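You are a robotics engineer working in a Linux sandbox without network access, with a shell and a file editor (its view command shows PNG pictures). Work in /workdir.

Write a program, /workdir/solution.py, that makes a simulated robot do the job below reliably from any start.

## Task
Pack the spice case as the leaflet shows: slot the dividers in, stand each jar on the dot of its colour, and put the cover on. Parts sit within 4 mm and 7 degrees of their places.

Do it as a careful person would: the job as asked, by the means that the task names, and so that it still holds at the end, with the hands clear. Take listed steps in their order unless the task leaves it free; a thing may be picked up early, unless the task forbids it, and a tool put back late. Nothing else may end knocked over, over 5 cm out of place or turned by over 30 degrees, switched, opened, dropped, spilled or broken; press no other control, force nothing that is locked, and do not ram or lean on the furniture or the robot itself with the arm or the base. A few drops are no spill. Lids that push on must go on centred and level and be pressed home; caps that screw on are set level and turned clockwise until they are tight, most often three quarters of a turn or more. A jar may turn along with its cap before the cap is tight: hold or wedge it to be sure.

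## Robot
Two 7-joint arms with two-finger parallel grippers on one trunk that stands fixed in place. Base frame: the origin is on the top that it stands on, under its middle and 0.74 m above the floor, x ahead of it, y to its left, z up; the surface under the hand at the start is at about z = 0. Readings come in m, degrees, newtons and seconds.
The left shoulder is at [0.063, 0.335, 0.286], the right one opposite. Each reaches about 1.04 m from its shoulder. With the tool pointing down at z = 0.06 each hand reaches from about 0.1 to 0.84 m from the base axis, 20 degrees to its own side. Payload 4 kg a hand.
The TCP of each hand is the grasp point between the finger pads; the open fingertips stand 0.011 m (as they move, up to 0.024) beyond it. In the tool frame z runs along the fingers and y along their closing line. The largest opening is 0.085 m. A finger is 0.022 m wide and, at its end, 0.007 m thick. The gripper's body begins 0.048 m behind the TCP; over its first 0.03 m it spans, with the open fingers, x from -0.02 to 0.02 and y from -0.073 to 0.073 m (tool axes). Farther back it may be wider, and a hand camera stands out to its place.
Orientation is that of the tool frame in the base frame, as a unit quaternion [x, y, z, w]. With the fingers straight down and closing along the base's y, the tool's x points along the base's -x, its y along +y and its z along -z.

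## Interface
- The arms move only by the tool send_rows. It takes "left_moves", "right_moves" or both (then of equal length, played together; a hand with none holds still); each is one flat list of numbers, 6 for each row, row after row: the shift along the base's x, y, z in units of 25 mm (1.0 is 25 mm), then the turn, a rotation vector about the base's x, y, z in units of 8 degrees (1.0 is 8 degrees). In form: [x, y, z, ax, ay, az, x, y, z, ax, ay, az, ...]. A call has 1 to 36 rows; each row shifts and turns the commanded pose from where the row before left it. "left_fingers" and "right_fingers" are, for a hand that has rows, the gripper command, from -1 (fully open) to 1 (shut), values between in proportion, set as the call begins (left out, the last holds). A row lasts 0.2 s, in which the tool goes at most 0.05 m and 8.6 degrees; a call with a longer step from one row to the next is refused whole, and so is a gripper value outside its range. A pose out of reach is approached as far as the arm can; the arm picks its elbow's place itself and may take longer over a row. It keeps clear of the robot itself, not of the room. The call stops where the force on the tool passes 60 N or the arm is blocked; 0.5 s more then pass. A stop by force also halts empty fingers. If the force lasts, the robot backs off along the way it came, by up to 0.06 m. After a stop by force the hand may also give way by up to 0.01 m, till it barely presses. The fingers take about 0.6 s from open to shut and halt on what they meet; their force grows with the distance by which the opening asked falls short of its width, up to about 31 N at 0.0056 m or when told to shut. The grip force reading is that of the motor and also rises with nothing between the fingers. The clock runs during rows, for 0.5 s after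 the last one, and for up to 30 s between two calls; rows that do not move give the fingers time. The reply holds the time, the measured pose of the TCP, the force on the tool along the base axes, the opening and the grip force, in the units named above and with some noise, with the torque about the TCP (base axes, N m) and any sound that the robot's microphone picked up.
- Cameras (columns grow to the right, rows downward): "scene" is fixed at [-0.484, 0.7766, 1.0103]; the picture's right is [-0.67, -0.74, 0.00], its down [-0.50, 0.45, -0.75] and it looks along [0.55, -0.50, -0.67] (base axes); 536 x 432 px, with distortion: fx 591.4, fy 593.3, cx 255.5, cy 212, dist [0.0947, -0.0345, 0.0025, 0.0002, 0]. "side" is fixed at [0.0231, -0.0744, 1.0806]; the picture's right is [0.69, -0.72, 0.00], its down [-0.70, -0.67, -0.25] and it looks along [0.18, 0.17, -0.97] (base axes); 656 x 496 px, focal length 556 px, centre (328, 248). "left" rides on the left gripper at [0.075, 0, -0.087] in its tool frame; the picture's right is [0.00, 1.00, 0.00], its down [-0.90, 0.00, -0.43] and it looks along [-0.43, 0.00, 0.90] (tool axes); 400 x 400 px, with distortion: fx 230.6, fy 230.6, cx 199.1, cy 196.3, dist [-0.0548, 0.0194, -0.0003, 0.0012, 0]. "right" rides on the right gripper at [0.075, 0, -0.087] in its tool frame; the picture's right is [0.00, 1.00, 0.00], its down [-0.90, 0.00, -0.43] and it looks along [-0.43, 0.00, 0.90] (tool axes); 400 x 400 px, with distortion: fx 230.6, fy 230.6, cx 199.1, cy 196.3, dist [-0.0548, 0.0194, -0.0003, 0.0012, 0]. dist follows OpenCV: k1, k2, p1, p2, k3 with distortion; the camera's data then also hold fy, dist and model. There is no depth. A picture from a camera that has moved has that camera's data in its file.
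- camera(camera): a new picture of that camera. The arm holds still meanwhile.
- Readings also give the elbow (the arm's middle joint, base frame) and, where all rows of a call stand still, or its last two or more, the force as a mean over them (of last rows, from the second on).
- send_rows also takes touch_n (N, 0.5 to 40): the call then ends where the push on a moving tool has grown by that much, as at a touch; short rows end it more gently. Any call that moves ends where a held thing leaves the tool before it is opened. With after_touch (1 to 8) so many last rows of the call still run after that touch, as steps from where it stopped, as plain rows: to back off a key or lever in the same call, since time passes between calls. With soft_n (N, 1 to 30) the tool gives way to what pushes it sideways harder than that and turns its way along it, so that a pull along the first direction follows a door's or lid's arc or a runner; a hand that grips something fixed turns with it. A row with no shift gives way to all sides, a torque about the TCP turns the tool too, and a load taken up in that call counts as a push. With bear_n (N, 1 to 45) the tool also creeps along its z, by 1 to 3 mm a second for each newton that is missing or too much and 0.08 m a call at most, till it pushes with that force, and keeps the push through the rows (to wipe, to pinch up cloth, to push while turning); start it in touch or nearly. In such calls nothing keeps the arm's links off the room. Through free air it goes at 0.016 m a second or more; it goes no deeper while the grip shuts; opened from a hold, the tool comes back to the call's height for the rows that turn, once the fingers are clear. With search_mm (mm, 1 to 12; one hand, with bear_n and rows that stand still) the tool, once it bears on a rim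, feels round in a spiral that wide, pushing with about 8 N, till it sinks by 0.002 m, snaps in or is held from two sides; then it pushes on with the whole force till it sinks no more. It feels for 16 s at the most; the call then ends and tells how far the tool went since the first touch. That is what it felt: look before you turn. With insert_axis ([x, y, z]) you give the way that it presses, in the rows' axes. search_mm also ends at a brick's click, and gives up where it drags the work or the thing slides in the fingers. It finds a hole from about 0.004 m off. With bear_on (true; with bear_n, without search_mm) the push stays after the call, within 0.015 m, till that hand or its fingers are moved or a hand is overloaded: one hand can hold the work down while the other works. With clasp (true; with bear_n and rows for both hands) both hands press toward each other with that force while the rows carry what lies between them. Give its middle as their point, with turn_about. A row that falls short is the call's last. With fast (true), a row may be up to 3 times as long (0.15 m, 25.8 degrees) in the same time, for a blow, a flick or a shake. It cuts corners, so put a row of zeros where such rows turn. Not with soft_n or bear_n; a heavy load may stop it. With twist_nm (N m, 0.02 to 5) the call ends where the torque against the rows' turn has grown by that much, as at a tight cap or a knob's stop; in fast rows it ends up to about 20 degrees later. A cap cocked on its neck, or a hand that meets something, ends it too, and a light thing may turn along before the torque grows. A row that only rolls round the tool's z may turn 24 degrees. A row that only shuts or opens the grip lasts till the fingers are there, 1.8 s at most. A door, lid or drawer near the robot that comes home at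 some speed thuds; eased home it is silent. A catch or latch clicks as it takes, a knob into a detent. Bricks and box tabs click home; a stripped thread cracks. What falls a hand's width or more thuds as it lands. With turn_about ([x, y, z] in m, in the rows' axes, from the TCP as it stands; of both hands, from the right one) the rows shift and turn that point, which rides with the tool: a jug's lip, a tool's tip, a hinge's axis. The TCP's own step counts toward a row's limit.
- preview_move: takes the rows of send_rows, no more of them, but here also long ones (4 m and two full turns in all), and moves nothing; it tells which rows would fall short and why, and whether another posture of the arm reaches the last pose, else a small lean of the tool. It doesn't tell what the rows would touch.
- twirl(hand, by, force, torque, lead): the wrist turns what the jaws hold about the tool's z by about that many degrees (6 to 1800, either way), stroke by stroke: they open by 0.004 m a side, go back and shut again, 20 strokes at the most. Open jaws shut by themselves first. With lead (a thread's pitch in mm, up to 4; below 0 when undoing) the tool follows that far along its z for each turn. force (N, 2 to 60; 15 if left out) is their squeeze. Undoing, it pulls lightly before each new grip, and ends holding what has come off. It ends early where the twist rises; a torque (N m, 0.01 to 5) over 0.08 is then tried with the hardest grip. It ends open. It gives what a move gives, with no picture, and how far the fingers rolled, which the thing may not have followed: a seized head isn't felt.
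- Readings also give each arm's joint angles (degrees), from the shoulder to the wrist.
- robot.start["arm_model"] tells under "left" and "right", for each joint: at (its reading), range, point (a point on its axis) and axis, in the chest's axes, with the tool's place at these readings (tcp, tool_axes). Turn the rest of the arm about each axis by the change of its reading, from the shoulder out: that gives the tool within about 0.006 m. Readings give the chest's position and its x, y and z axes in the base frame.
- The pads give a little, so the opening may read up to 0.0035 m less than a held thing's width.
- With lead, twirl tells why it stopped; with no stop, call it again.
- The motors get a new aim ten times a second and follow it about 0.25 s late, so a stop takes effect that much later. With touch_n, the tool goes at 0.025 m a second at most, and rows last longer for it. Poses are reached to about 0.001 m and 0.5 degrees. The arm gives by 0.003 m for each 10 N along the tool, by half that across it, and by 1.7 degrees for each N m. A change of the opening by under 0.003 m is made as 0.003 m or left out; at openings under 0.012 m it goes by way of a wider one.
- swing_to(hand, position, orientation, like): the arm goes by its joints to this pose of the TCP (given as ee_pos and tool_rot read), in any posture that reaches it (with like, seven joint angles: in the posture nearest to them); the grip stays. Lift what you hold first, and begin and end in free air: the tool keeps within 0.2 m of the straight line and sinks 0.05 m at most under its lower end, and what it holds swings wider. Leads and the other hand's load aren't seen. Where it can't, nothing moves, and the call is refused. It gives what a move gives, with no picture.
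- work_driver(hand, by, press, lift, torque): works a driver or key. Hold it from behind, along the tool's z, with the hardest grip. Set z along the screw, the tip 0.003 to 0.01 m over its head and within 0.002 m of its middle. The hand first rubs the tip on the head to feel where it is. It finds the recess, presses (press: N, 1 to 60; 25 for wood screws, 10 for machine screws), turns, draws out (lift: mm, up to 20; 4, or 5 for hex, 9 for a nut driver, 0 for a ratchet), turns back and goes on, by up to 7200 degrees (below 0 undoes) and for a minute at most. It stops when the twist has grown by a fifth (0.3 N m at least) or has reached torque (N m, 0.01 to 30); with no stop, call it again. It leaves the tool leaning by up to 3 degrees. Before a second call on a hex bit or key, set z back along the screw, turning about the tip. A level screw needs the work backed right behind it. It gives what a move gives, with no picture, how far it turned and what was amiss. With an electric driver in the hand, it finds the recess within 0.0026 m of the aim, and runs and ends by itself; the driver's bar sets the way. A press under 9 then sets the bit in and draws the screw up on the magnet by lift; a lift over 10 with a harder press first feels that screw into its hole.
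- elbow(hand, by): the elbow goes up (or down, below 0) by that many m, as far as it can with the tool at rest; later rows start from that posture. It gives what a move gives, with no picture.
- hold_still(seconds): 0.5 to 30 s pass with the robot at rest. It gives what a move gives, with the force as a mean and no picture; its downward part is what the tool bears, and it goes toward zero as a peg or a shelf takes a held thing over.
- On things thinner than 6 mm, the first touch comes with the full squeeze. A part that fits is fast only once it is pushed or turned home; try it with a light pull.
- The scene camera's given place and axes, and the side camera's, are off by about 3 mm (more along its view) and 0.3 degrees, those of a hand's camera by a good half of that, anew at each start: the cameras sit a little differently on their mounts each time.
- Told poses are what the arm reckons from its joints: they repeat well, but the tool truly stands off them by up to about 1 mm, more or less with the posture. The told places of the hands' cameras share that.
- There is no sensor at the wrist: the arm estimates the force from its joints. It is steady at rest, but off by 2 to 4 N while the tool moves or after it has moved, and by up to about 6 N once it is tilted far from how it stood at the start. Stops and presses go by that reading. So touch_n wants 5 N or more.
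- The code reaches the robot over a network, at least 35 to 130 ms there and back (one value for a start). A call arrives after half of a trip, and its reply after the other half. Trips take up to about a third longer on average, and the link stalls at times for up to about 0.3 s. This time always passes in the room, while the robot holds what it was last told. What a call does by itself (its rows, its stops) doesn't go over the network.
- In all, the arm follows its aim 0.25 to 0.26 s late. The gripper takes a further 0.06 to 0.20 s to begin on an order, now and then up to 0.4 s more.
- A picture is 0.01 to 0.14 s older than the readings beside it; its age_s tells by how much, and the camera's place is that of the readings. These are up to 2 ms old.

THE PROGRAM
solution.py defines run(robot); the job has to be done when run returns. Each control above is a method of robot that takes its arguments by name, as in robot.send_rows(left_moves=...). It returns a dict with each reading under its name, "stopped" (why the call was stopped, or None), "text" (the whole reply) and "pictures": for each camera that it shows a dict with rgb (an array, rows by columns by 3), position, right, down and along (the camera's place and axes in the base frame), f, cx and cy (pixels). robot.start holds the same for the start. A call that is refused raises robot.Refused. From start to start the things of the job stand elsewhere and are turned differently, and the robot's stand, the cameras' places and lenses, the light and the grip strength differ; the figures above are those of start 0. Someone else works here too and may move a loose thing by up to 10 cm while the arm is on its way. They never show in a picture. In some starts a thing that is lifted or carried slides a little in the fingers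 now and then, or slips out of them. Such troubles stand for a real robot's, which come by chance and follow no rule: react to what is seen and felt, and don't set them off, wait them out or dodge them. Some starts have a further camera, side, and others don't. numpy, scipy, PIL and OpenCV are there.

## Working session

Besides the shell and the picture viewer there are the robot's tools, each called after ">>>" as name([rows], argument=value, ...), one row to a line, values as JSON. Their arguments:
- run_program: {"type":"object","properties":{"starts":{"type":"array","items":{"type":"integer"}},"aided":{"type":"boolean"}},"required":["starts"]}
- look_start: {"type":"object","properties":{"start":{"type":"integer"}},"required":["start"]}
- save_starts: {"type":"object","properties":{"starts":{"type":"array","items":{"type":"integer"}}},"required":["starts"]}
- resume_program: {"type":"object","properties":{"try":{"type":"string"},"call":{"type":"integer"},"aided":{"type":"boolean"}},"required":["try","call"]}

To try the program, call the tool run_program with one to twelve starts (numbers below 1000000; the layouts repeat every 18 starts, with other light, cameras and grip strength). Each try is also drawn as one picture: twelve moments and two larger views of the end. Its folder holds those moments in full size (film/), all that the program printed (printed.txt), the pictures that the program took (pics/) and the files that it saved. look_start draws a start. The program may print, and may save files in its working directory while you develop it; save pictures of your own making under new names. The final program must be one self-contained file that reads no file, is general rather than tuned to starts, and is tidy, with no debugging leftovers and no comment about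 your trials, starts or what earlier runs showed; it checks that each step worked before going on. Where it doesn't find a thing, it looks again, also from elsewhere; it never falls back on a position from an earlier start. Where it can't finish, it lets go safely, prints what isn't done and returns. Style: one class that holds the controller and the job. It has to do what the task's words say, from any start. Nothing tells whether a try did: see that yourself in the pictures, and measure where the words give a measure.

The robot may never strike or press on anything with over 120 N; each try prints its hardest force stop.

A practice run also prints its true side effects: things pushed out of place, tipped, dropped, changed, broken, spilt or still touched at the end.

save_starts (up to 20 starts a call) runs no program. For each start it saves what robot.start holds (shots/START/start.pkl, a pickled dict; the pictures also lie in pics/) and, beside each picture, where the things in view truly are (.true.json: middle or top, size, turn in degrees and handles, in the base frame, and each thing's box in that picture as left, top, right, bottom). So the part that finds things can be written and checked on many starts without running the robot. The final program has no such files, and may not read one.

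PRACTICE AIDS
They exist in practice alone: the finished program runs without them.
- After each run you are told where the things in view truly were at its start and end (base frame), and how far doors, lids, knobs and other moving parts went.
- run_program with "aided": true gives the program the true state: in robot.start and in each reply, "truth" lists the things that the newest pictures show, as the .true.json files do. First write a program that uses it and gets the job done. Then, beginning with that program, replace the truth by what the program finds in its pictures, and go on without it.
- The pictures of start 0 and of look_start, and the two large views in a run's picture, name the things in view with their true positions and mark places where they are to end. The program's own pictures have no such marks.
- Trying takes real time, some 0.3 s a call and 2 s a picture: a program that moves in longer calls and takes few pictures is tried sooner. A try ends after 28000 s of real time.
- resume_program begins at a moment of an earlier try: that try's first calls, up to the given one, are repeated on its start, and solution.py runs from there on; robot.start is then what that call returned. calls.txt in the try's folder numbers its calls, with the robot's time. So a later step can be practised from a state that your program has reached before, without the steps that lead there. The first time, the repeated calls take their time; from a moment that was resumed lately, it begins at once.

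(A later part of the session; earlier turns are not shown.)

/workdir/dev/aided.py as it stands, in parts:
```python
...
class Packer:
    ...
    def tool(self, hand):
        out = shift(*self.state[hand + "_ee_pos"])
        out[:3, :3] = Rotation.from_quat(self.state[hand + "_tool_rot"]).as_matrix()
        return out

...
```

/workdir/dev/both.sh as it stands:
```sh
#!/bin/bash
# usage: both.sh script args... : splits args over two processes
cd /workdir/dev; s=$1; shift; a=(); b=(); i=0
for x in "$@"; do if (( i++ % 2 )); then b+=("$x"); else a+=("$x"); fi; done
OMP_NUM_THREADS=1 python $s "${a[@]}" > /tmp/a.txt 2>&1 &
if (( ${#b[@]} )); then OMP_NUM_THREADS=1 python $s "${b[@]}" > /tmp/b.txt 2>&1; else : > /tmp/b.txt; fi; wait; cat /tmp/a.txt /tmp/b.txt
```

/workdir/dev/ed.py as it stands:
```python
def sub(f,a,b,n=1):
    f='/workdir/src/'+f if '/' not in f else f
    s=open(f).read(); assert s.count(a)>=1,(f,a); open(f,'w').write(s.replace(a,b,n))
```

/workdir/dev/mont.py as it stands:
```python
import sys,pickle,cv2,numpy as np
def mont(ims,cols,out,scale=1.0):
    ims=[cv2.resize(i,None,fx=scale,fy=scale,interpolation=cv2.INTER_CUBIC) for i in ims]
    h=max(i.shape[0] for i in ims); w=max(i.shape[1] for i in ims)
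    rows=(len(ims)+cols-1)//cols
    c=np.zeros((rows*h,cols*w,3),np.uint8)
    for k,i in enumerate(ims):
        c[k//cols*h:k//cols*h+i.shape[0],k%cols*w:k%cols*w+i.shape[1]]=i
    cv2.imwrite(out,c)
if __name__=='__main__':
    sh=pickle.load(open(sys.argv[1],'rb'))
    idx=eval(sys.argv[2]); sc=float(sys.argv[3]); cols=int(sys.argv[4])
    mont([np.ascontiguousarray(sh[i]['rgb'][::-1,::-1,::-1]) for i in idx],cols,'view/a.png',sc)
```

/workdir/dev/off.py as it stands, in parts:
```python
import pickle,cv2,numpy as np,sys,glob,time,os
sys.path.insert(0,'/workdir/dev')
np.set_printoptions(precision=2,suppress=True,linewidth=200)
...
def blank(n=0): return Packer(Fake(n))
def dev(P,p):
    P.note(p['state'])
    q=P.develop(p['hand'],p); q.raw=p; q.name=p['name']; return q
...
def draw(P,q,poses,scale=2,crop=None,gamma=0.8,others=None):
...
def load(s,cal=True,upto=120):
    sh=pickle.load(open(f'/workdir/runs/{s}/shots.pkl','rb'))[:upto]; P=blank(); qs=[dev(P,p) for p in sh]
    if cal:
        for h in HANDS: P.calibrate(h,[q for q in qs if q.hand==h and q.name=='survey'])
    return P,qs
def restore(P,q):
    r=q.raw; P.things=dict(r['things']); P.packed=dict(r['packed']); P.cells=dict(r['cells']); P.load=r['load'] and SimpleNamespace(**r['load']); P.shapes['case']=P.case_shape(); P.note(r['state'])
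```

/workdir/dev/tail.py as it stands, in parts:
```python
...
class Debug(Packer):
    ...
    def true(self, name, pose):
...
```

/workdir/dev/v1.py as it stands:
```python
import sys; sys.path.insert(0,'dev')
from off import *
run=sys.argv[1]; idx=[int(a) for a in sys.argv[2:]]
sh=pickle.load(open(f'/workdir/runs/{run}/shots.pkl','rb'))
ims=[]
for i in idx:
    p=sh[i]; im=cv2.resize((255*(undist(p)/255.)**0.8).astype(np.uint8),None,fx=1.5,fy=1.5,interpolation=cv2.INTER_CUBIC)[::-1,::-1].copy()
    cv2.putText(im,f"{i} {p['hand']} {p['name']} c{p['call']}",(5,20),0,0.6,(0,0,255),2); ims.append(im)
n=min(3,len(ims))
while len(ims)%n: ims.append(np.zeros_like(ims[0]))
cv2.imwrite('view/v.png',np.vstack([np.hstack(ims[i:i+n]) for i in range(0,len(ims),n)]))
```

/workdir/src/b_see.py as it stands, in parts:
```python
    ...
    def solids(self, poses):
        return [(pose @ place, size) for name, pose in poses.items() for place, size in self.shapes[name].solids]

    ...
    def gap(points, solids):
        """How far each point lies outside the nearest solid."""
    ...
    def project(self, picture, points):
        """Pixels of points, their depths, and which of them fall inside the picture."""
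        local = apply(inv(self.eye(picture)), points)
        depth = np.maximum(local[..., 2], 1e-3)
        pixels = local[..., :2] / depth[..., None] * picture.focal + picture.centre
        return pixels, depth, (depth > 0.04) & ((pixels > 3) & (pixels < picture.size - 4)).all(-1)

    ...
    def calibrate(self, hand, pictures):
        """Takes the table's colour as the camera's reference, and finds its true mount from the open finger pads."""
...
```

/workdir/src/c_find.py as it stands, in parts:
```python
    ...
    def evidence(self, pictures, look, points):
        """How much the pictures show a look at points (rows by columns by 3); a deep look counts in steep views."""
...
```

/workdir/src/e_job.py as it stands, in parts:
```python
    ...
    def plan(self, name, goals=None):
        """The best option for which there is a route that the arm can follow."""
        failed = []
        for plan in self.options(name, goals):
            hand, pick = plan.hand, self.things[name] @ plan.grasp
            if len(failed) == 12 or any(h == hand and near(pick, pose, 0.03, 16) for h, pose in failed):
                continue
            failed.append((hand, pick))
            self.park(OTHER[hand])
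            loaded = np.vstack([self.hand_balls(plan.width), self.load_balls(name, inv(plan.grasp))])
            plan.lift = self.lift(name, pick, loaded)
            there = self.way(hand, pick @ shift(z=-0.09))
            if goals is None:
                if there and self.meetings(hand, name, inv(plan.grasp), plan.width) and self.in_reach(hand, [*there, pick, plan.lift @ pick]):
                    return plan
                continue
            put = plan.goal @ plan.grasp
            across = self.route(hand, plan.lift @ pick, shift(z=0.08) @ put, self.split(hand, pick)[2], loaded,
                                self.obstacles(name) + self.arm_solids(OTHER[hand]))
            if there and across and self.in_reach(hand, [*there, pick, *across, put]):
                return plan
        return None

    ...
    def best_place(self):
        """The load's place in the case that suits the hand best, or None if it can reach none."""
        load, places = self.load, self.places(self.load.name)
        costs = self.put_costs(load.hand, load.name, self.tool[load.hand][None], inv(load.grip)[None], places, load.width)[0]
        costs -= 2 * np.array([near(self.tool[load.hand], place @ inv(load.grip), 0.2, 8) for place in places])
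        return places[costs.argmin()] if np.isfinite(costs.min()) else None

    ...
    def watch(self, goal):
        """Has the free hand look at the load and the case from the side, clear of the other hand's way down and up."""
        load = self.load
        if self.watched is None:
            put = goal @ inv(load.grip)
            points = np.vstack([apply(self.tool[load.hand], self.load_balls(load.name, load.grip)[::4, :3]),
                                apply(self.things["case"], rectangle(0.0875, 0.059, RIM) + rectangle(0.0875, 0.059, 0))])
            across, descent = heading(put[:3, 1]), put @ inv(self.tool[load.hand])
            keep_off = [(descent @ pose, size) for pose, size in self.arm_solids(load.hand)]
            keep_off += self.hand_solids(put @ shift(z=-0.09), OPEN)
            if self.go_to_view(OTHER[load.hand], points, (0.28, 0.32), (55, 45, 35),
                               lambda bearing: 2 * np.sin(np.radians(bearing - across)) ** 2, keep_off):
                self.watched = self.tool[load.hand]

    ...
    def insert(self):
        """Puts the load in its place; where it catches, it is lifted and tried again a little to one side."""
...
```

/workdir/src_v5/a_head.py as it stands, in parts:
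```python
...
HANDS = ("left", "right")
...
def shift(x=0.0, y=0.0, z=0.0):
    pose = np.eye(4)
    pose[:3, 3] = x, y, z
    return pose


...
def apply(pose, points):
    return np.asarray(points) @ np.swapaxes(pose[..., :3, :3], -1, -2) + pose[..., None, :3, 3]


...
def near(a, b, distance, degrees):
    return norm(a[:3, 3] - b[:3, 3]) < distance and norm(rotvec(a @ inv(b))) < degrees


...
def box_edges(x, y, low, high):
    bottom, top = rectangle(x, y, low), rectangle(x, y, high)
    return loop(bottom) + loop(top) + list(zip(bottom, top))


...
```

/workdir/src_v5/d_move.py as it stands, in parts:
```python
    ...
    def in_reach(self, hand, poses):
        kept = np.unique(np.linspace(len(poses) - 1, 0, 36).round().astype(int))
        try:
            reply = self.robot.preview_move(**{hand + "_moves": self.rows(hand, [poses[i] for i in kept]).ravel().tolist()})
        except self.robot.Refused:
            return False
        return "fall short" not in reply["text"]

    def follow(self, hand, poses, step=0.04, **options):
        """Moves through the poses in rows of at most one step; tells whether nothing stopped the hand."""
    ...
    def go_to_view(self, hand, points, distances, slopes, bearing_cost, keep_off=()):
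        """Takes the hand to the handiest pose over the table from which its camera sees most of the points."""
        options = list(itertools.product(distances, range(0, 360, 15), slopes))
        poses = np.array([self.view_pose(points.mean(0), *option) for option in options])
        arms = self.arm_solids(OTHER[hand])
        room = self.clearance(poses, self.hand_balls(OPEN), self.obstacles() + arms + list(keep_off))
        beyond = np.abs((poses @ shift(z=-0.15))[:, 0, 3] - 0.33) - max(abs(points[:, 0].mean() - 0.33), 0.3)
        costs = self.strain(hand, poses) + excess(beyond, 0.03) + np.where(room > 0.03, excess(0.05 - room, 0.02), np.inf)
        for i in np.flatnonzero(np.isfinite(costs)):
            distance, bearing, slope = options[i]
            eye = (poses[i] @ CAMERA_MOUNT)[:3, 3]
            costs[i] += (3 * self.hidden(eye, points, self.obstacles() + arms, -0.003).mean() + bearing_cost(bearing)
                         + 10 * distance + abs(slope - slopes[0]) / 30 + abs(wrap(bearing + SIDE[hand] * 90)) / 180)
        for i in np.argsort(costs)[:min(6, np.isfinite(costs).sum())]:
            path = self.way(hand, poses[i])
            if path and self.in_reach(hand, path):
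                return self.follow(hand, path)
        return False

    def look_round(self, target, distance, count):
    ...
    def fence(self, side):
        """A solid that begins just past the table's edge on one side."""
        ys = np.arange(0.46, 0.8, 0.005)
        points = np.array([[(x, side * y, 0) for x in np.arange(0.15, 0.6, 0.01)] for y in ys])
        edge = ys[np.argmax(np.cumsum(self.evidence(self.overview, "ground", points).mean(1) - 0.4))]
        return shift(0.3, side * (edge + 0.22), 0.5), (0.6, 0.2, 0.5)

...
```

View /workdir/runs/021_start132/film.png

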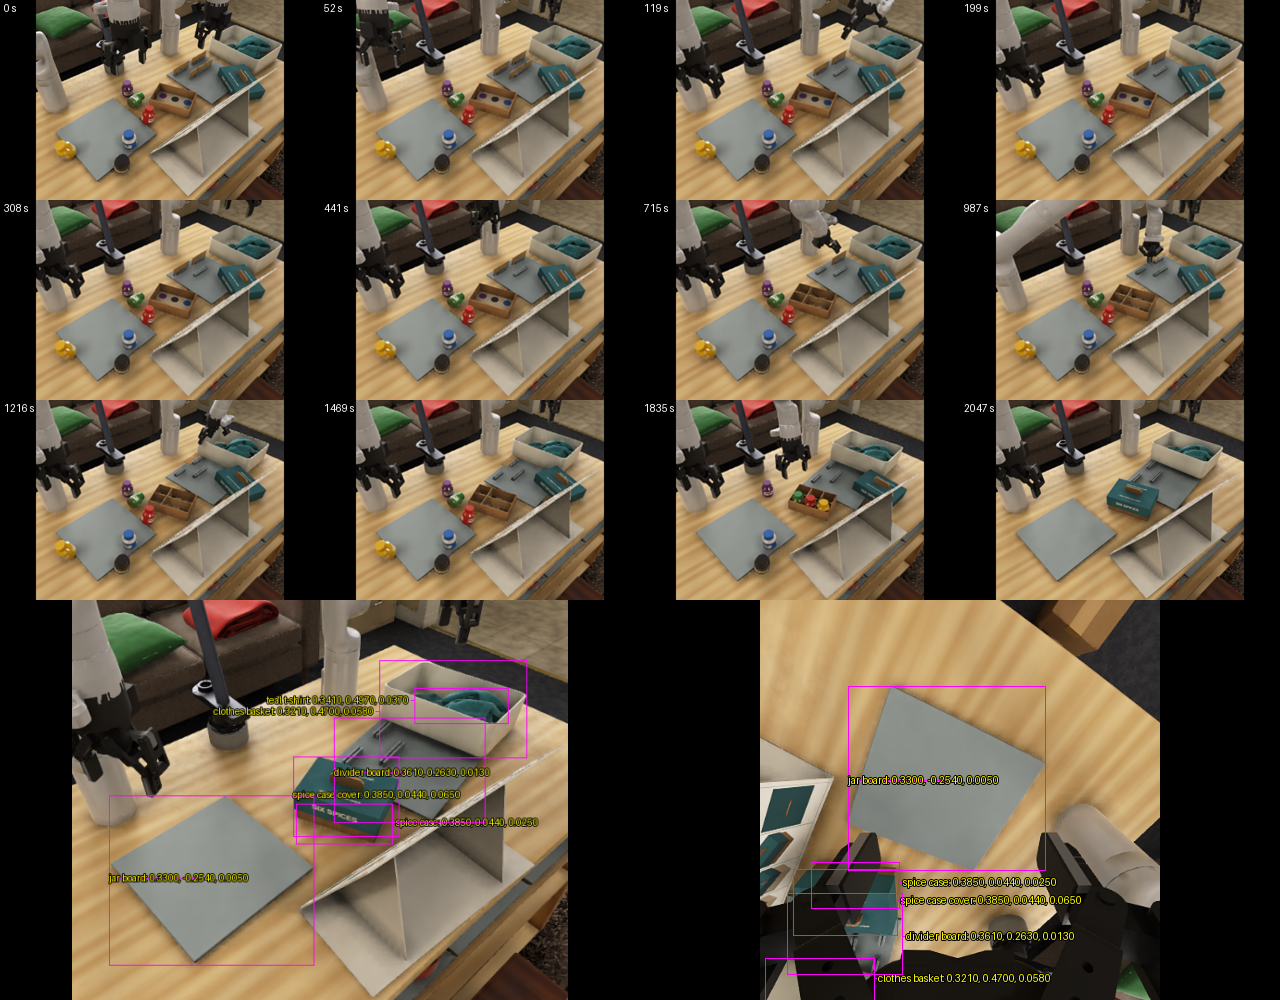

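```bash
cd /workdir; awk '$1>=225 && $1<=374' runs/021_start132/log.txt | grep -v "refine [mpstlrc]\|swing" | cut -c1-220 | head -90
```

```text
230  637     fit long divider [65, 66] q 0.76 n 186 d [ 0.  -0.   0.3 -0.1 -0.   0.1] (0.378 0.050 0.061 t0 y-154) err [-1.   0.1 -0.3] tilt 0 yaw +0.3
230  637     fit case [65, 66] q 0.70 n 663 d [ 0.2  0.3 -0.2  0.  -0.  -0.1] (0.378 0.050 0.025 t0 y-154) err [-0.9  0.3 -0.2] tilt 0 yaw +0.3
230  637   misfit long divider side 0.2 high 34.8 turn 0.4
233  641     fit long divider [67, 68] q 0.72 n 140 d [-0.1  0.1 -1.7  0.  -1.1 -0. ] (0.377 0.050 0.027 t1 y-154) err [-0.6  0.1  0.9] tilt 0 yaw +0.3
233  641     fit case [67, 68] q 0.65 n 675 d [-0.3  0.1 -0.4 -0.  -0.   0. ] (0.378 0.050 0.025 t0 y-154) err [-0.6  0.3 -0.4] tilt 0 yaw +0.4
233  641   misfit long divider side 0.5 high 0.7 turn 1.0
233  641   lower 0 7 OK
238  646     fit long divider [69, 70] q 0.78 n 254 d [-0.3 -0.3  0.9 -0.6  0.4  0.1] (0.378 0.051 0.028 t1 y-154) err [-0.5 -0.5  1.8] tilt 0 yaw +0.4
238  646     fit case [69, 70] q 0.67 n 790 d [-0.   0.2  0.2 -0.  -0.   0. ] (0.379 0.050 0.025 t0 y-154) err [-0.5  0.1  0.2] tilt 0 yaw +0.4
238  646   misfit long divider side 0.7 high 0.8 turn 0.9
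242  657 PLAN second cross divider left cost 1.83 lean 12/12 roll -42/-15 w 0.003 goal [0.35 0.04 0.  ] 4.6s
254  675   take True width 0.0027 [36.6, 26.7, -9.3, 138.4, 26.5, 27.0, 17.6]
258  688   watch True slope 55 off -11 [63.8, 13.5, -40.0, 130.1, 64.0, 60.4, 47.3]
260  688     fit second cross divider [73, 74] q 0.72 n 127 d [-0.1  0.2  0.  -0.  -0.3  0.1] (0.353 0.037 0.081 t0 y-64) err [0.1 0.2 0.5] tilt 0 yaw +0.2
260  688     fit case [73, 74] q 0.69 n 714 d [-0.9 -0.4  0.2  0.  -0.  -0.1] (0.379 0.051 0.025 t0 y-154) err [0.2 0.9 0.2] tilt 0 yaw +0.3
266  693     fit second cross divider [75, 76] q 0.76 n 106 d [ 0.4  0.  -0.2 -0.1  0.2 -0.1] (0.354 0.037 0.060 t0 y-63) err [-0.4  0.4  0.4] tilt 0 yaw -0.2
266  693     fit case [75, 76] q 0.69 n 611 d [-0.  -0.1  0.  -0.  -0.   0. ] (0.379 0.051 0.025 t0 y-154) err [0.2 1.  0. ] tilt 0 yaw +0.3
266  693   misfit second cross divider side 0.5 high 34.4 turn 0.7
269  697     fit second cross divider [77, 78] q 0.64 n 46 d [-0.4 -0.  -0.3 -0.   0.5  0. ] (0.355 0.039 0.027 t0 y-64) err [-0.4  0.3  0.9] tilt 0 yaw +0.3
269  697     fit case [77, 78] q 0.69 n 517 d [-0.3  0.3  0.6  0.  -0.   0.1] (0.380 0.051 0.026 t0 y-154) err [0.6 0.8 0.6] tilt 0 yaw +0.4
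269  697   misfit second cross divider side 1.0 high 0.1 turn 0.4
269  697   lower 0 7 OK
274  701     fit second cross divider [79, 80] q 0.77 n 83 d [ 0.3  0.1 -0.8  0.4  0.  -0.1] (0.355 0.039 0.026 t1 y-64) err [-0.2 -0.   0.1] tilt 0 yaw +0.2
274  701     fit case [79, 80] q 0.71 n 840 d [ 0.5 -0.2  0.3 -0.   0.  -0.1] (0.379 0.051 0.025 t0 y-154) err [0.1 0.7 0.3] tilt 0 yaw +0.3
274  701   misfit second cross divider side 1.5 high -0.1 turn 0.7
276  710 PLAN first cross divider left cost 6.19 lean 36/36 roll 136/-47 w 0.003 goal [0.41 0.06 0.  ] 0.4s
278  715     refine first cross divider [81] q 0.78 c 0.67 n 76 (0.239 0.370 0.031 t0 y-88) err [-0.5 -0.  -0. ] tilt 0 yaw +0.5
278  715     refine first cross divider [81, 54, 55] q 0.71 c 0.80 n 278 (0.239 0.370 0.031 t0 y-87) err [-0.6 -0.2 -0.1] tilt 0 yaw +0.6
280  717     refine first cross divider [82] q 0.83 c 0.81 n 89 (0.239 0.370 0.031 t0 y-88) err [-0.6 -0.2 -0. ] tilt 0 yaw +0.4
280  717     refine first cross divider [82, 81, 54] q 0.74 c 0.82 n 364 (0.239 0.370 0.031 t0 y-88) err [-0.6 -0.2  0. ] tilt 0 yaw +0.5
288  727   take True width 0.0027 [70.2, 41.8, 38.6, 142.6, 6.9, 26.1, -133.6]
293  746   watch True slope 55 off 4 [54.0, 12.6, -28.2, 136.8, 90.5, 37.6, 50.3]
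295  746     fit first cross divider [83, 84] q 0.79 n 156 d [-1.4  0.1  1.5 -0.5 -4.  -0. ] (0.403 0.063 0.077 t4 y116) err [-0.3  0.9  0. ] tilt 4 yaw -0.2
295  746     fit case [83, 84] q 0.66 n 950 d [-0.1 -0.5  0.  -0.   0.   0. ] (0.379 0.051 0.025 t0 y-154) err [-0.   1.2  0. ] tilt 0 yaw +0.3
298  764   watch False slope 12 off -87 [1.7, -1.3, 7.4, 109.3, 0.4, 71.9, -54.3]
299  764     fit first cross divider [85] q 0.74 n 82 d [-0.9 -0.1 -0.7  0.1 -0.8 -0.2] (0.405 0.062 0.079 t1 y-63) err [ 0.8 -0.8  2.2] tilt 5 yaw -0.4
299  764     fit case [85] q 0.60 n 505 d [-0.7  0.1 -1.8  0.  -0.  -0. ] (0.380 0.051 0.023 t0 y-154) err [ 0.7  1.4 -1.8] tilt 0 yaw +0.3
304  769     fit first cross divider [86] q 0.71 n 82 d [ 1.2  0.  -0.3 -0.   1.4 -0. ] (0.405 0.064 0.062 t1 y-64) err [0.6 0.5 5.1] tilt 4 yaw +0.1
304  769     fit case [86] q 0.59 n 566 d [ 0.4  0.3 -0.4  0.  -0.  -0. ] (0.379 0.051 0.025 t0 y-154) err [ 0.4 -0.  -0.4] tilt 0 yaw +0.2
304  769   misfit first cross divider side 0.3 high 36.5 turn 1.3
305  772   stop: stopped in row 6 (left hand): the force on the tool changed by as much as was asked; the commanded pose now li touch 7
306  772     fit first cross divider [87] q 0.73 n 82 d [ 2.1  0.  -0.2 -0.   2.2  0. ] (0.404 0.066 0.055 t3 y-64) err [-0.9  2.1  6.8] tilt 5 yaw +0.0
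306  772     fit case [87] q 0.61 n 604 d [-0.4  0.3 -0.3 -0.  -0.   0. ] (0.380 0.051 0.025 t0 y-154) err [ 0.9 -0.2 -0.3] tilt 0 yaw +0.3
306  772   misfit first cross divider side 1.0 high 29.0 turn 3.0
306  772   lower 0 7 FAILED
308  774   watch False slope 12 off -86 [1.7, -1.3, 7.4, 109.3, 0.4, 71.9, -54.3]
309  774     fit first cross divider [88] q 0.68 n 89 d [-0.2  0.   0.1  0.  -0.2 -0. ] (0.405 0.063 0.079 t0 y-63) err [-1.   2.2  7.3] tilt 8 yaw -0.4
309  774     fit case [88] q 0.58 n 542 d [0.1 0.2 0.  0.  0.  0. ] (0.380 0.051 0.025 t0 y-154) err [0.9 0.7 0. ] tilt 0 yaw +0.3
313  779   stop: stopped in row 4 (left hand): the force on the tool changed by as much as was asked; the commanded pose now li touch 9
314  779     fit first cross divider [89] q 0.69 n 89 d [ 0.2  0.   0.1  0.   0.2 -0. ] (0.406 0.063 0.072 t0 y-63) err [-0.5  2.8  7.1] tilt 8 yaw -0.4
314  779     fit case [89] q 0.60 n 573 d [ 0.2  0.3 -0.   0.   0.  -0.1] (0.380 0.050 0.025 t0 y-154) err [-0.1  0.3 -0. ] tilt 0 yaw +0.2
314  779   misfit first cross divider side 0.1 high 46.1 turn 0.4
314  779   lower 0 9 FAILED
316  782   watch False slope 12 off -86 [1.7, -1.3, 7.4, 109.3, 0.4, 71.9, -54.3]
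317  782     fit first cross divider [90] q 0.69 n 89 d [-0.3  0.  -0.   0.  -0.2 -0. ] (0.406 0.062 0.080 t0 y-64) err [-0.8  2.2  7.2] tilt 8 yaw +0.1
317  782     fit case [90] q 0.60 n 543 d [-0.2  0.1  0.1  0.   0.   0. ] (0.380 0.050 0.025 t0 y-154) err [0.1 0.2 0.1] tilt 0 yaw +0.2
321  787   stop: stopped in row 5 (left hand): the force on the tool changed by as much as was asked; the commanded pose now li touch 9
322  787     fit first cross divider [91] q 0.72 n 87 d [-0.3  0.  -0.1 -0.  -0.4 -0. ] (0.407 0.061 0.072 t1 y-64) err [-0.9  2.5  6.6] tilt 8 yaw +0.0
322  787     fit case [91] q 0.59 n 579 d [-0.   0.1 -0.2  0.   0.  -0.1] (0.380 0.050 0.025 t0 y-154) err [ 0.1  0.2 -0.2] tilt 0 yaw +0.1
322  787   misfit first cross divider side 2.5 high 45.8 turn 0.7
322  787   lower 0.0012 9 FAILED
324  789   watch False slope 12 off -86 [1.7, -1.3, 7.4, 109.3, 0.4, 71.9, -54.3]
325  789     fit first cross divider [92] q 0.70 n 87 d [-0.2 -0.   0.1  0.  -0.3  0. ] (0.406 0.062 0.079 t0 y-64) err [-0.4  1.8  6.5] tilt 7 yaw +0.1
325  789     fit case [92] q 0.59 n 533 d [-0.  -0.   0.1  0.   0.   0. ] (0.380 0.050 0.025 t0 y-154) err [0.2 0.2 0.1] tilt 0 yaw +0.1
330  795     fit first cross divider [93] q 0.70 n 82 d [ 0.4  0.  -0.2 -0.   0.5 -0. ] (0.405 0.064 0.062 t1 y-64) err [-0.2  2.1  7.5] tilt 7 yaw +0.1
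330  795     fit case [93] q 0.60 n 587 d [-0.2  1.7  0.   0.   0.  -0.5] (0.381 0.049 0.025 t0 y-154) err [ 0.  -0.2  0. ] tilt 0 yaw -0.4
330  795   misfit first cross divider side 1.4 high 35.5 turn 0.7
331  797   stop: stopped in row 5 (left hand): the force on the tool changed by as much as was asked; the commanded pose now li touch 9
332  797     fit first cross divider [94] q 0.69 n 84 d [ 0.9  0.  -0.1  0.   1.  -0. ] (0.405 0.064 0.057 t2 y-64) err [-0.9  2.8  8.1] tilt 7 yaw +0.1
332  797     fit case [94] q 0.61 n 611 d [ 0.5  0.8  0.4  0.  -0.  -0. ] (0.381 0.048 0.025 t0 y-154) err [-0.  -0.1 -0.6] tilt 1 yaw -0.4
332  797   misfit first cross divider side 1.5 high 30.7 turn 2.0
332  797   lower -0.0012 9 FAILED
334  800   watch False slope 12 off -85 [1.7, -1.3, 7.4, 109.3, 0.4, 71.9, -54.3]
335  800     fit first cross divider [95] q 0.74 n 92 d [ 0.3 -0.  -0.  -0.   0.3  0. ] (0.406 0.061 0.081 t0 y-65) err [-0.5  3.7  8.7] tilt 8 yaw +0.2
335  800     fit case [95] q 0.34 n 531 d [ 0.8  2.7  0.3  0.   0.  -0.5] (0.381 0.045 0.025 t0 y-155) err [ -1.6   1.1 -21.7] tilt 5 yaw +1.1
335  800 REVIEW case [0.38 0.05 0.03]
359  848   find case (0.384 0.044 0.026 t0 y-155) err [-0.5  0.1  1.4] tilt 0 yaw +0.2
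359  848   truth spice case [0.384, 0.044, 0.025] 0 -155.0
359  848   truth spice case cover [0.495, 0.36, 0.046] 4 154.0
359  848   truth spice case leaflet [0.605, 0.02, 0.133] 0 -90.0
363  871   watch True slope 55 off 5 [29.2, 19.0, -58.2, 137.2, 92.5, 48.3, 50.3]
365  871     fit first cross divider [104, 105] q 0.83 n 149 d [-3.7  0.1  2.1 -0.1 -8.3 -0. ] (0.407 0.059 0.072 t9 y115) err [-0.5  0.4  0.7] tilt 9 yaw +0.1
365  871     fit case [104, 105] q 0.67 n 960 d [-1.1  0.6 -0.1  0.   0.  -0. ] (0.385 0.044 0.025 t0 y-155) err [-0.2  0.  -0.1] tilt 0 yaw +0.1
367  880 SETDOWN first cross divider
369  888     fit first cross divider [106] q 0.85 n 79 d [-0.6 -0.2 -0.6  0.2 -0.  -0. ] (0.239 0.370 0.071 t0 y-87) err [ 0.5 -1.1  0.4] tilt 1 yaw +0.5
371  891   stop: stopped in row 3 (left hand): the force on the tool changed by as much as was asked; the commanded pose now li touch 7
374  895 REVIEW None [0.24 0.37 0.04]
```

```bash
cd /workdir; grep -c "watch False" runs/01[89]*/log.txt runs/02*/log.txt | grep -v ":0"; cat > dev/t44.py <<'E'
from off import *
sh=pickle.load(open('/workdir/runs/021_start132/shots.pkl','rb')); P=blank(); q=dev(P,sh[85]); restore(P,q)
P.fences=[(shift(0.3,s*(0.56+0.22),0.5),(0.6,0.2,0.5)) for s in (1,-1)]
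print(P.tool['left'], P.elbow)
P.in_reach=lambda *a:True; P.follow=lambda h,p:print('GO',p[-1][:3,3]) or True
w=P.way
def way(h,g):
    r=w(h,g); print('way',g[:3,3],g[:3,2],bool(r)); return r
P.way=way
P.watch(P.best_place())
E
python dev/t44.py
```

```text
runs/018_start113/log.txt:1
runs/019_start131/log.txt:1
runs/021_start132/log.txt:5
[[-0.34  0.89 -0.29  0.42]
 [ 0.69  0.45  0.57  0.03]
 [ 0.64 -0.01 -0.77  0.11]
 [ 0.    0.    0.    1.  ]] {'left': array([ 0.24, -0.02,  0.44]), 'right': array([ 0.05, -0.34,  0.71])}
way [0.36 0.12 0.22] [ 0.27 -0.47 -0.84] False
way [0.36 0.12 0.27] [ 0.2  -0.34 -0.92] False
way [0.37 0.1  0.24] [ 0.2  -0.34 -0.92] False
way [0.38 0.13 0.27] [ 0.1  -0.38 -0.92] False
way [0.34 0.15 0.21] [ 0.34 -0.59 -0.73] False
way [0.34 0.15 0.25] [ 0.27 -0.47 -0.84] False
```

```bash
cd /workdir; cat > /tmp/e1.py <<'E'
import sys; sys.path.insert(0,'/workdir/dev')
from ed import sub
sub('d_move.py','''        for i in np.argsort(costs)[:min(6, np.isfinite(costs).sum())]:
            path = self.way(hand, poses[i])
            if path and self.in_reach(hand, path):
                return self.follow(hand, path)
        return False
''','''        failed = []
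        for i in np.argsort(costs)[:np.isfinite(costs).sum()]:
            if len(failed) < 12 and not any(near(poses[i], pose, 0.08, 22) for pose in failed):
                path = self.way(hand, poses[i])
                if path and self.in_reach(hand, path):
                    return self.follow(hand, path)
                failed.append(poses[i])
        return False
''')
sub('e_job.py','''points, (0.28, 0.32), (55, 45, 35),''','''points, (0.28, 0.32, 0.38), (55, 45, 35, 65),''')
E
python /tmp/e1.py; python dev/t44.py; grep -B6 -A6 "watch False" runs/018_start113/log.txt runs/019_start131/log.txt | cut -c1-200 | cut -d- -f2- | grep -v refine
```

```text
[[-0.34  0.89 -0.29  0.42]
 [ 0.69  0.45  0.57  0.03]
 [ 0.64 -0.01 -0.77  0.11]
 [ 0.    0.    0.    1.  ]] {'left': array([ 0.24, -0.02,  0.44]), 'right': array([ 0.05, -0.34,  0.71])}
way [ 0.34 -0.17  0.23] [ 0.21  0.77 -0.6 ] True
GO [ 0.34 -0.17  0.23]
161  273 PLAN turmeric right cost 0.58 lean 1/0 roll -59/-60 w 0.036 goal [0.34 0.18 0.  ] 5.8s
171  291   take True width 0.0356 [4.8, 21.6, -9.0, 133.6, 8.0, 25.6, -65.6]
32 [-37.5, 3.9, -16.6, 104.0, 1.2, 72.1, -39.6]
174  297     fit turmeric [48] q 0.60 n 188 d [ 0.4  0.1 -0.1  0.5  0.2  0. ] (0.335 0.186 0.117 t1 y-114) err [ 0.1 -0.   0.2] tilt 1 yaw +0.0
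174  297     fit case [48] q 0.56 n 610 d [ 0.2  0.1 -0.5  0.  -0.  -0.1] (0.357 0.126 0.024 t0 y137) err [-0.5 -0.2 -0.5] tilt 0 yaw -0.0
174  297     fit turmeric [48] q 0.60 n 188 d [ 0.4  0.1 -0.1  0.5  0.2  0. ] (0.335 0.186 0.117 t1 y-114) err [ 0.1 -0.   0.2] tilt 1 yaw +0.0
174  297     fit case [48] q 0.57 n 613 d [ 0.2  0.1 -0.5  0.  -0.  -0.1] (0.357 0.126 0.024 t0 y137) err [-0.5 -0.2 -0.5] tilt 0 yaw -0.0
179  307     fit turmeric [49] q 0.67 n 130 d [ 0.3  0.  -0.7 -0.  -0.3  0. ] (0.336 0.186 0.040 t0 y-27) err [ 1.1 -0.   0.7] tilt 0 yaw +0.0
179  307     fit case [49] q 0.53 n 528 d [ 0.   0.1 -1.1 -0.  -0.  -0.1] (0.357 0.126 0.024 t0 y137) err [-0.6 -0.2 -1.1] tilt 0 yaw -0.1
-
128  227 PLAN turmeric right cost 0.58 lean 0/0 roll -58/-60 w 0.036 goal [0.34 0.18 0.  ] 11.4s
140  242   take True width 0.0356 [14.2, 21.1, 3.4, 133.7, -3.7, 25.8, -52.6]
33 [-25.2, -0.2, -18.8, 107.9, 0.1, 72.7, -53.8]
143  248     fit turmeric [41] q 0.71 n 189 d [ 0.6  0.  -0.1  0.1  0.6  0. ] (0.336 0.185 0.094 t1 y-176) err [0.5 0.1 1.5] tilt 1 yaw +0.0
143  248     fit case [41] q 0.62 n 673 d [ 0.8 -0.4  0.3 -0.  -0.   0.1] (0.356 0.125 0.025 t0 y137) err [-0.6  0.3  0.3] tilt 0 yaw -0.1
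148  256     fit turmeric [42] q 0.71 n 128 d [ 0.1 -0.  -0.1  0.  -0.   0. ] (0.334 0.186 0.040 t0 y-86) err [ 0.2 -0.1  0.9] tilt 0 yaw +0.0
148  256     fit case [42] q 0.66 n 564 d [-0.   0.1  0.3 -0.   0.   0. ] (0.356 0.125 0.025 t0 y137) err [-0.6  0.2  0.3] tilt 0 yaw -0.0
148  256   misfit turmeric side 1.0 high 0.6 turn 0.2
148  256   lower 0 7 OK
```

```bash
cd /workdir; python dev/v1.py 020_start132 0 1 2 3 4 5; python - <<'E'
import json,glob
for s in range(18):
    for f in sorted(glob.glob(f'/workdir/shots/{s}/pics/*scene*.true.json')):
        d=json.load(open(f)); d=d if isinstance(d,list) else d.get('things',d)
        print(s,[(t['name'],t.get('centre'),t.get('size'),t.get('yaw')) for t in d if 'jar' not in t['name'] and 'spice' not in t['name'] and 'divider' not in t['name'] or t['name']=='divider board'])
E
```

```text
0 [('divider board', [0.342, 0.373, 0.013], [0.27, 0.28, 0.025], -90.0), ('teal t-shirt', [0.363, 0.654, 0.04], None, None), ('clothes basket', [0.345, 0.642, 0.045], [0.22, 0.29, 0.09], -90.0)]
1 [('divider board', [0.341, 0.224, 0.013], [0.27, 0.28, 0.025], -91.0)]
2 [('divider board', [0.324, 0.279, 0.013], [0.27, 0.28, 0.025], -91.0)]
3 [('divider board', [0.345, 0.21, 0.013], [0.27, 0.28, 0.025], -90.0)]
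4 [('divider board', [0.343, 0.219, 0.013], [0.27, 0.28, 0.025], -87.0)]
5 [('divider board', [0.347, 0.415, 0.013], [0.27, 0.28, 0.025], -90.0), ('teal t-shirt', [0.364, 0.704, 0.04], None, None), ('clothes basket', [0.345, 0.692, 0.045], [0.22, 0.29, 0.09], -90.0)]
6 [('divider board', [0.347, 0.306, 0.013], [0.27, 0.28, 0.025], -88.0)]
7 [('divider board', [0.34, 0.312, 0.013], [0.27, 0.28, 0.025], -95.0)]
8 [('divider board', [0.344, 0.22, 0.013], [0.27, 0.28, 0.025], -93.0)]
9 [('divider board', [0.345, 0.21, 0.013], [0.27, 0.28, 0.025], -90.0)]
10 [('divider board', [0.343, 0.308, 0.013], [0.27, 0.28, 0.025], -94.0), ('teal t-shirt', [0.364, 0.604, 0.04], None, None), ('clothes basket', [0.345, 0.592, 0.045], [0.22, 0.29, 0.09], -90.0)]
11 [('divider board', [0.321, 0.41, 0.013], [0.27, 0.28, 0.025], -87.0), ('teal t-shirt', [0.364, 0.704, 0.04], None, None), ('clothes basket', [0.345, 0.692, 0.045], [0.22, 0.29, 0.09], -90.0)]
12 [('divider board', [0.351, 0.317, 0.013], [0.27, 0.28, 0.025], -90.0), ('teal t-shirt', [0.364, 0.604, 0.04], None, None), ('clothes basket', [0.345, 0.592, 0.045], [0.22, 0.29, 0.09], -90.0)]
13 [('divider board', [0.349, 0.374, 0.013], [0.27, 0.28, 0.025], -91.0), ('teal t-shirt', [0.364, 0.654, 0.04], None, None), ('clothes basket', [0.345, 0.642, 0.045], [0.22, 0.29, 0.09], -90.0)]
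14 [('divider board', [0.336, 0.224, 0.013], [0.27, 0.28, 0.025], -89.0)]
15 [('divider board', [0.347, 0.249, 0.013], [0.27, 0.28, 0.025], -91.0)]
16 [('divider board', [0.336, 0.263, 0.013], [0.27, 0.28, 0.025], -85.0)]
17 [('divider board', [0.342, 0.313, 0.013], [0.27, 0.28, 0.025], -88.0)]
```

View /workdir/view/v.png

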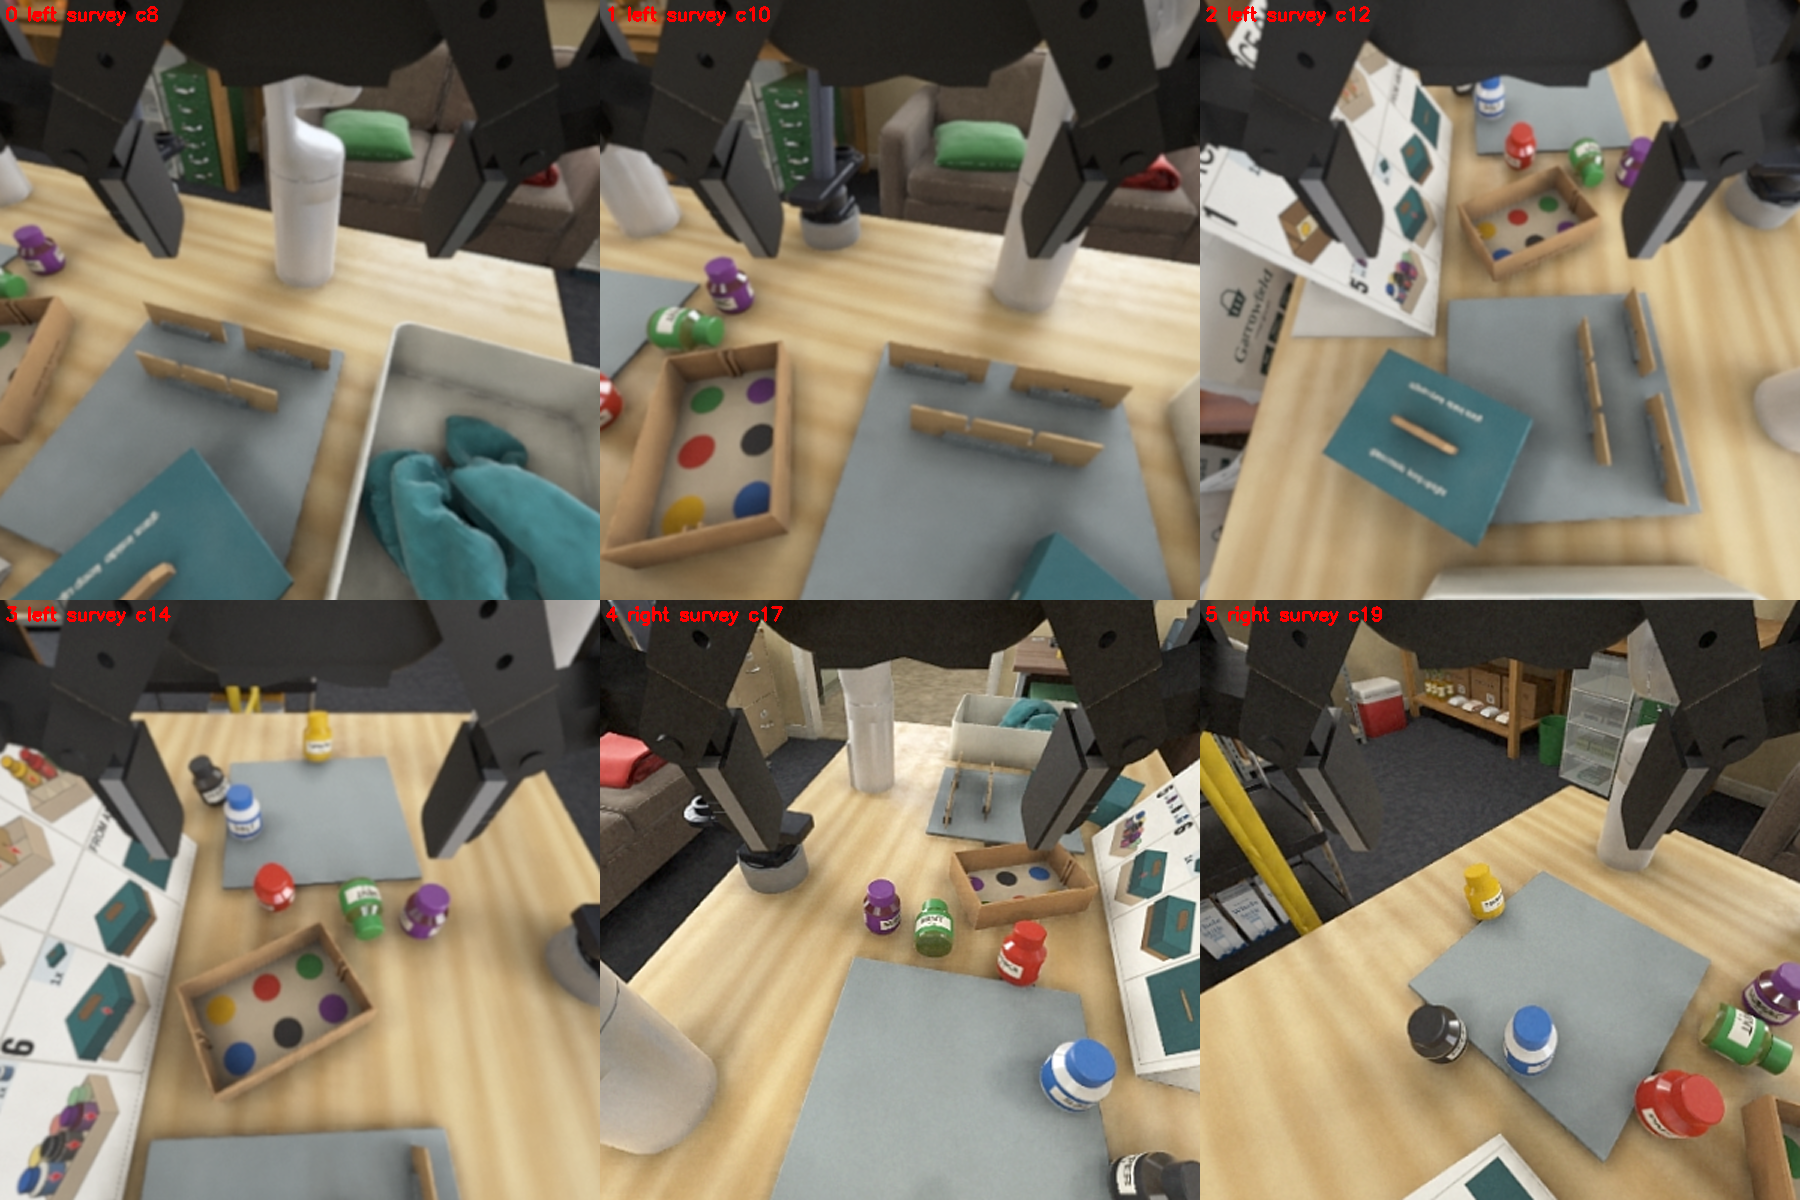

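```bash
cd /workdir; cat > dev/t45.py <<'E'
from off import *
for s in sys.argv[1:]:
    sh=pickle.load(open(f'/workdir/runs/{s}/shots.pkl','rb')); P=blank(); sv=[dev(P,p) for p in sh[:9]]
    for h in HANDS: P.calibrate(h,[q for q in sv if q.hand==h])
    P.overview=sv; P.things=dict(sh[9]['things']); P.cells=sh[9]['cells']
    b=[t['centre'] for p in sh[:9] for t in p['truth'] if 'basket' in t['name']]
    ys=np.arange(0.3,0.8,0.005)
    points=np.array([[(x,y,0) for x in np.arange(0.22,0.48,0.01)] for y in ys])
    bare=np.maximum(np.max([P.evidence([p],'table',points) for p in sv],0),P.gap(points,P.solids(P.things))<0.012).mean(1)
    edge=ys[np.argmax(np.cumsum(bare-0.6))]
    print(s,'basket wall',b and round(b[0][1]-0.11,3),'x',b and b[0][0],'edge %.3f'%edge,''.join(str(min(9,int(v*10))) for v in bare), 'fence %.3f'%(P.fence(1)[0][1,3]-0.22))
E
timeout 570 dev/both.sh t45.py 019_start123 019_start129 019_start131 019_start135 019_start137 020_start125 020_start127 020_start130 020_start132 020_start139 020_start142
```

```text
019_start123 basket wall 0.432 x 0.345 edge 0.440 9999999999999999999988888788655544333332222111111111111100000000000010110000000000000000000000000000 fence 0.510
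019_start131 basket wall 0.582 x 0.345 edge 0.575 9999999999999999999999999999999999999999999999999999966655432100000000000000000000000000000000000000 fence 0.620
019_start137 basket wall 0.582 x 0.345 edge 0.585 9999999999999999999999999999999999999999999999999998866666542110000000000000000000000000000000000000 fence 0.620
020_start127 basket wall 0.382 x 0.345 edge 0.445 9999999999999987788877777766665555555544444444443344333333332211122102000000000000000000000000000000 fence 0.665
020_start132 basket wall 0.482 x 0.345 edge 0.495 9999999999999999999999999999999988888876544322222111111110000000000000000000000000000000000000000000 fence 0.560
020_start142 basket wall 0.432 x 0.345 edge 0.435 9999999999999999999999998886543222111111111111111111111100000000000000000000000000000000000000000000 fence 0.510
019_start129 basket wall 0.382 x 0.345 edge 0.385 9999999999997777665433222211111111111100000000000000000000000000000000000000000000000000000000000000 fence 0.505
019_start135 basket wall 0.382 x 0.345 edge 0.375 9999999999997778454322221111111110000000000000000000000000000000000000000000000000000000000000000000 fence 0.645
020_start125 basket wall 0.482 x 0.345 edge 0.490 9999999999999999999999999999999999988864443322211111000000000000000000000000000000000000000000000000 fence 0.530
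020_start130 basket wall 0.382 x 0.345 edge 0.375 9999999999999977554432222221111111111110000000000000000000000000000000000000000000000000000000000000 fence 0.505
020_start139 basket wall 0.532 x 0.345 edge 0.530 9999999999999999999999999999999999999999999987753333333321100000000000000000000000000000000000000000 fence 0.570
```

```bash
cd /workdir; cat > dev/t46.py <<'E'
from off import *
ims=[]
for s in sys.argv[1:]:
    sh=pickle.load(open(f'/workdir/runs/{s}/shots.pkl','rb')); P=blank(); sv=[dev(P,p) for p in sh[:9]]
    for h in HANDS: P.calibrate(h,[q for q in sv if q.hand==h])
    b=[t['centre'] for p in sh[:9] for t in p['truth'] if 'basket' in t['name']][0]
    T=shift(b[0],b[1])
    P.shapes['basket']=SimpleNamespace(solids=[(shift(z=.045),(.145,.11,.045))],edges=np.array(box_edges(.145,.11,0,.09)),sides=[],marks=[])
    pts=apply(T,[(x,-0.108,z) for x in (-.12,-.06,0,.06,.12) for z in (0.04,0.07)]+[(s*0.143,y,0.07) for s in(-1,1) for y in(-.06,0,.06)])
    for q in sv:
        px,_,ins=P.project(q,pts)
        if ins.sum()>4:
            u=px[ins].astype(int); k=q.clear[u[:,1],u[:,0]]>0; u=u[k]
            if len(u)>3:
                c=q.colour[u[:,1],u[:,0]].astype(float)-P.table[q.hand]; print(s,q.hand,len(u),np.percentile(c,[20,50,80],axis=0).round(2).tolist())
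    if len(ims)<6: ims+=[draw(P,sv[i],{'basket':T},scale=1.5) for i in (0,2,4)]
cv2.imwrite('/workdir/view/v.png',np.vstack([np.hstack(ims[:3]),np.hstack(ims[3:6])]))
E
cd dev; OMP_NUM_THREADS=1 python t46.py 020_start127 019_start131 019_start123 019_start129 019_start135 020_start125 020_start139
```

```text
020_start127 left 13 [[-0.08, 0.13, -0.19], [-0.06, 0.15, -0.03], [-0.05, 0.16, 0.16]]
020_start127 left 9 [[-0.07, 0.15, -0.12], [-0.06, 0.16, -0.04], [-0.05, 0.16, -0.01]]
020_start127 left 12 [[-0.1, 0.2, -0.12], [-0.09, 0.21, -0.07], [-0.08, 0.22, -0.0]]
020_start127 right 6 [[-0.05, 0.16, -0.39], [-0.04, 0.17, -0.22], [-0.02, 0.19, -0.21]]
019_start131 left 8 [[-0.13, 0.2, -0.12], [-0.13, 0.22, -0.07], [-0.11, 0.24, -0.01]]
019_start123 left 11 [[-0.16, 0.18, -0.14], [-0.15, 0.28, 0.03], [-0.11, 0.3, 0.33]]
019_start123 left 5 [[-0.08, 0.13, -0.28], [-0.07, 0.14, -0.25], [-0.06, 0.17, -0.17]]
019_start123 left 12 [[-0.13, 0.17, -0.28], [-0.1, 0.22, -0.08], [-0.09, 0.26, 0.0]]
019_start123 right 4 [[-0.12, 0.17, -0.44], [-0.1, 0.18, -0.42], [-0.1, 0.21, -0.36]]
019_start129 left 13 [[-0.16, 0.23, 0.09], [-0.16, 0.27, 0.16], [-0.14, 0.29, 0.37]]
019_start129 left 9 [[-0.11, 0.17, -0.25], [-0.11, 0.18, -0.18], [-0.09, 0.2, -0.09]]
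019_start129 left 12 [[-0.15, 0.27, 0.09], [-0.15, 0.28, 0.1], [-0.15, 0.29, 0.11]]
019_start129 right 6 [[-0.13, 0.19, -0.49], [-0.12, 0.2, -0.28], [-0.11, 0.22, -0.27]]
019_start135 left 13 [[-0.17, 0.23, -0.02], [-0.16, 0.27, 0.14], [-0.14, 0.29, 0.32]]
019_start135 left 9 [[-0.13, 0.18, -0.25], [-0.12, 0.19, -0.11], [-0.1, 0.21, -0.03]]
019_start135 left 12 [[-0.16, 0.27, -0.21], [-0.15, 0.28, -0.07], [-0.15, 0.28, 0.04]]
019_start135 right 6 [[-0.13, 0.19, -0.53], [-0.11, 0.22, -0.33], [-0.11, 0.23, -0.32]]
020_start125 left 11 [[-0.18, 0.19, -0.4], [-0.17, 0.3, 0.22], [-0.17, 0.3, 0.27]]
020_start125 left 10 [[-0.13, 0.19, -0.47], [-0.13, 0.21, -0.4], [-0.1, 0.23, -0.25]]
020_start139 left 10 [[-0.14, 0.22, -0.08], [-0.13, 0.23, -0.0], [-0.12, 0.24, 0.16]]
```

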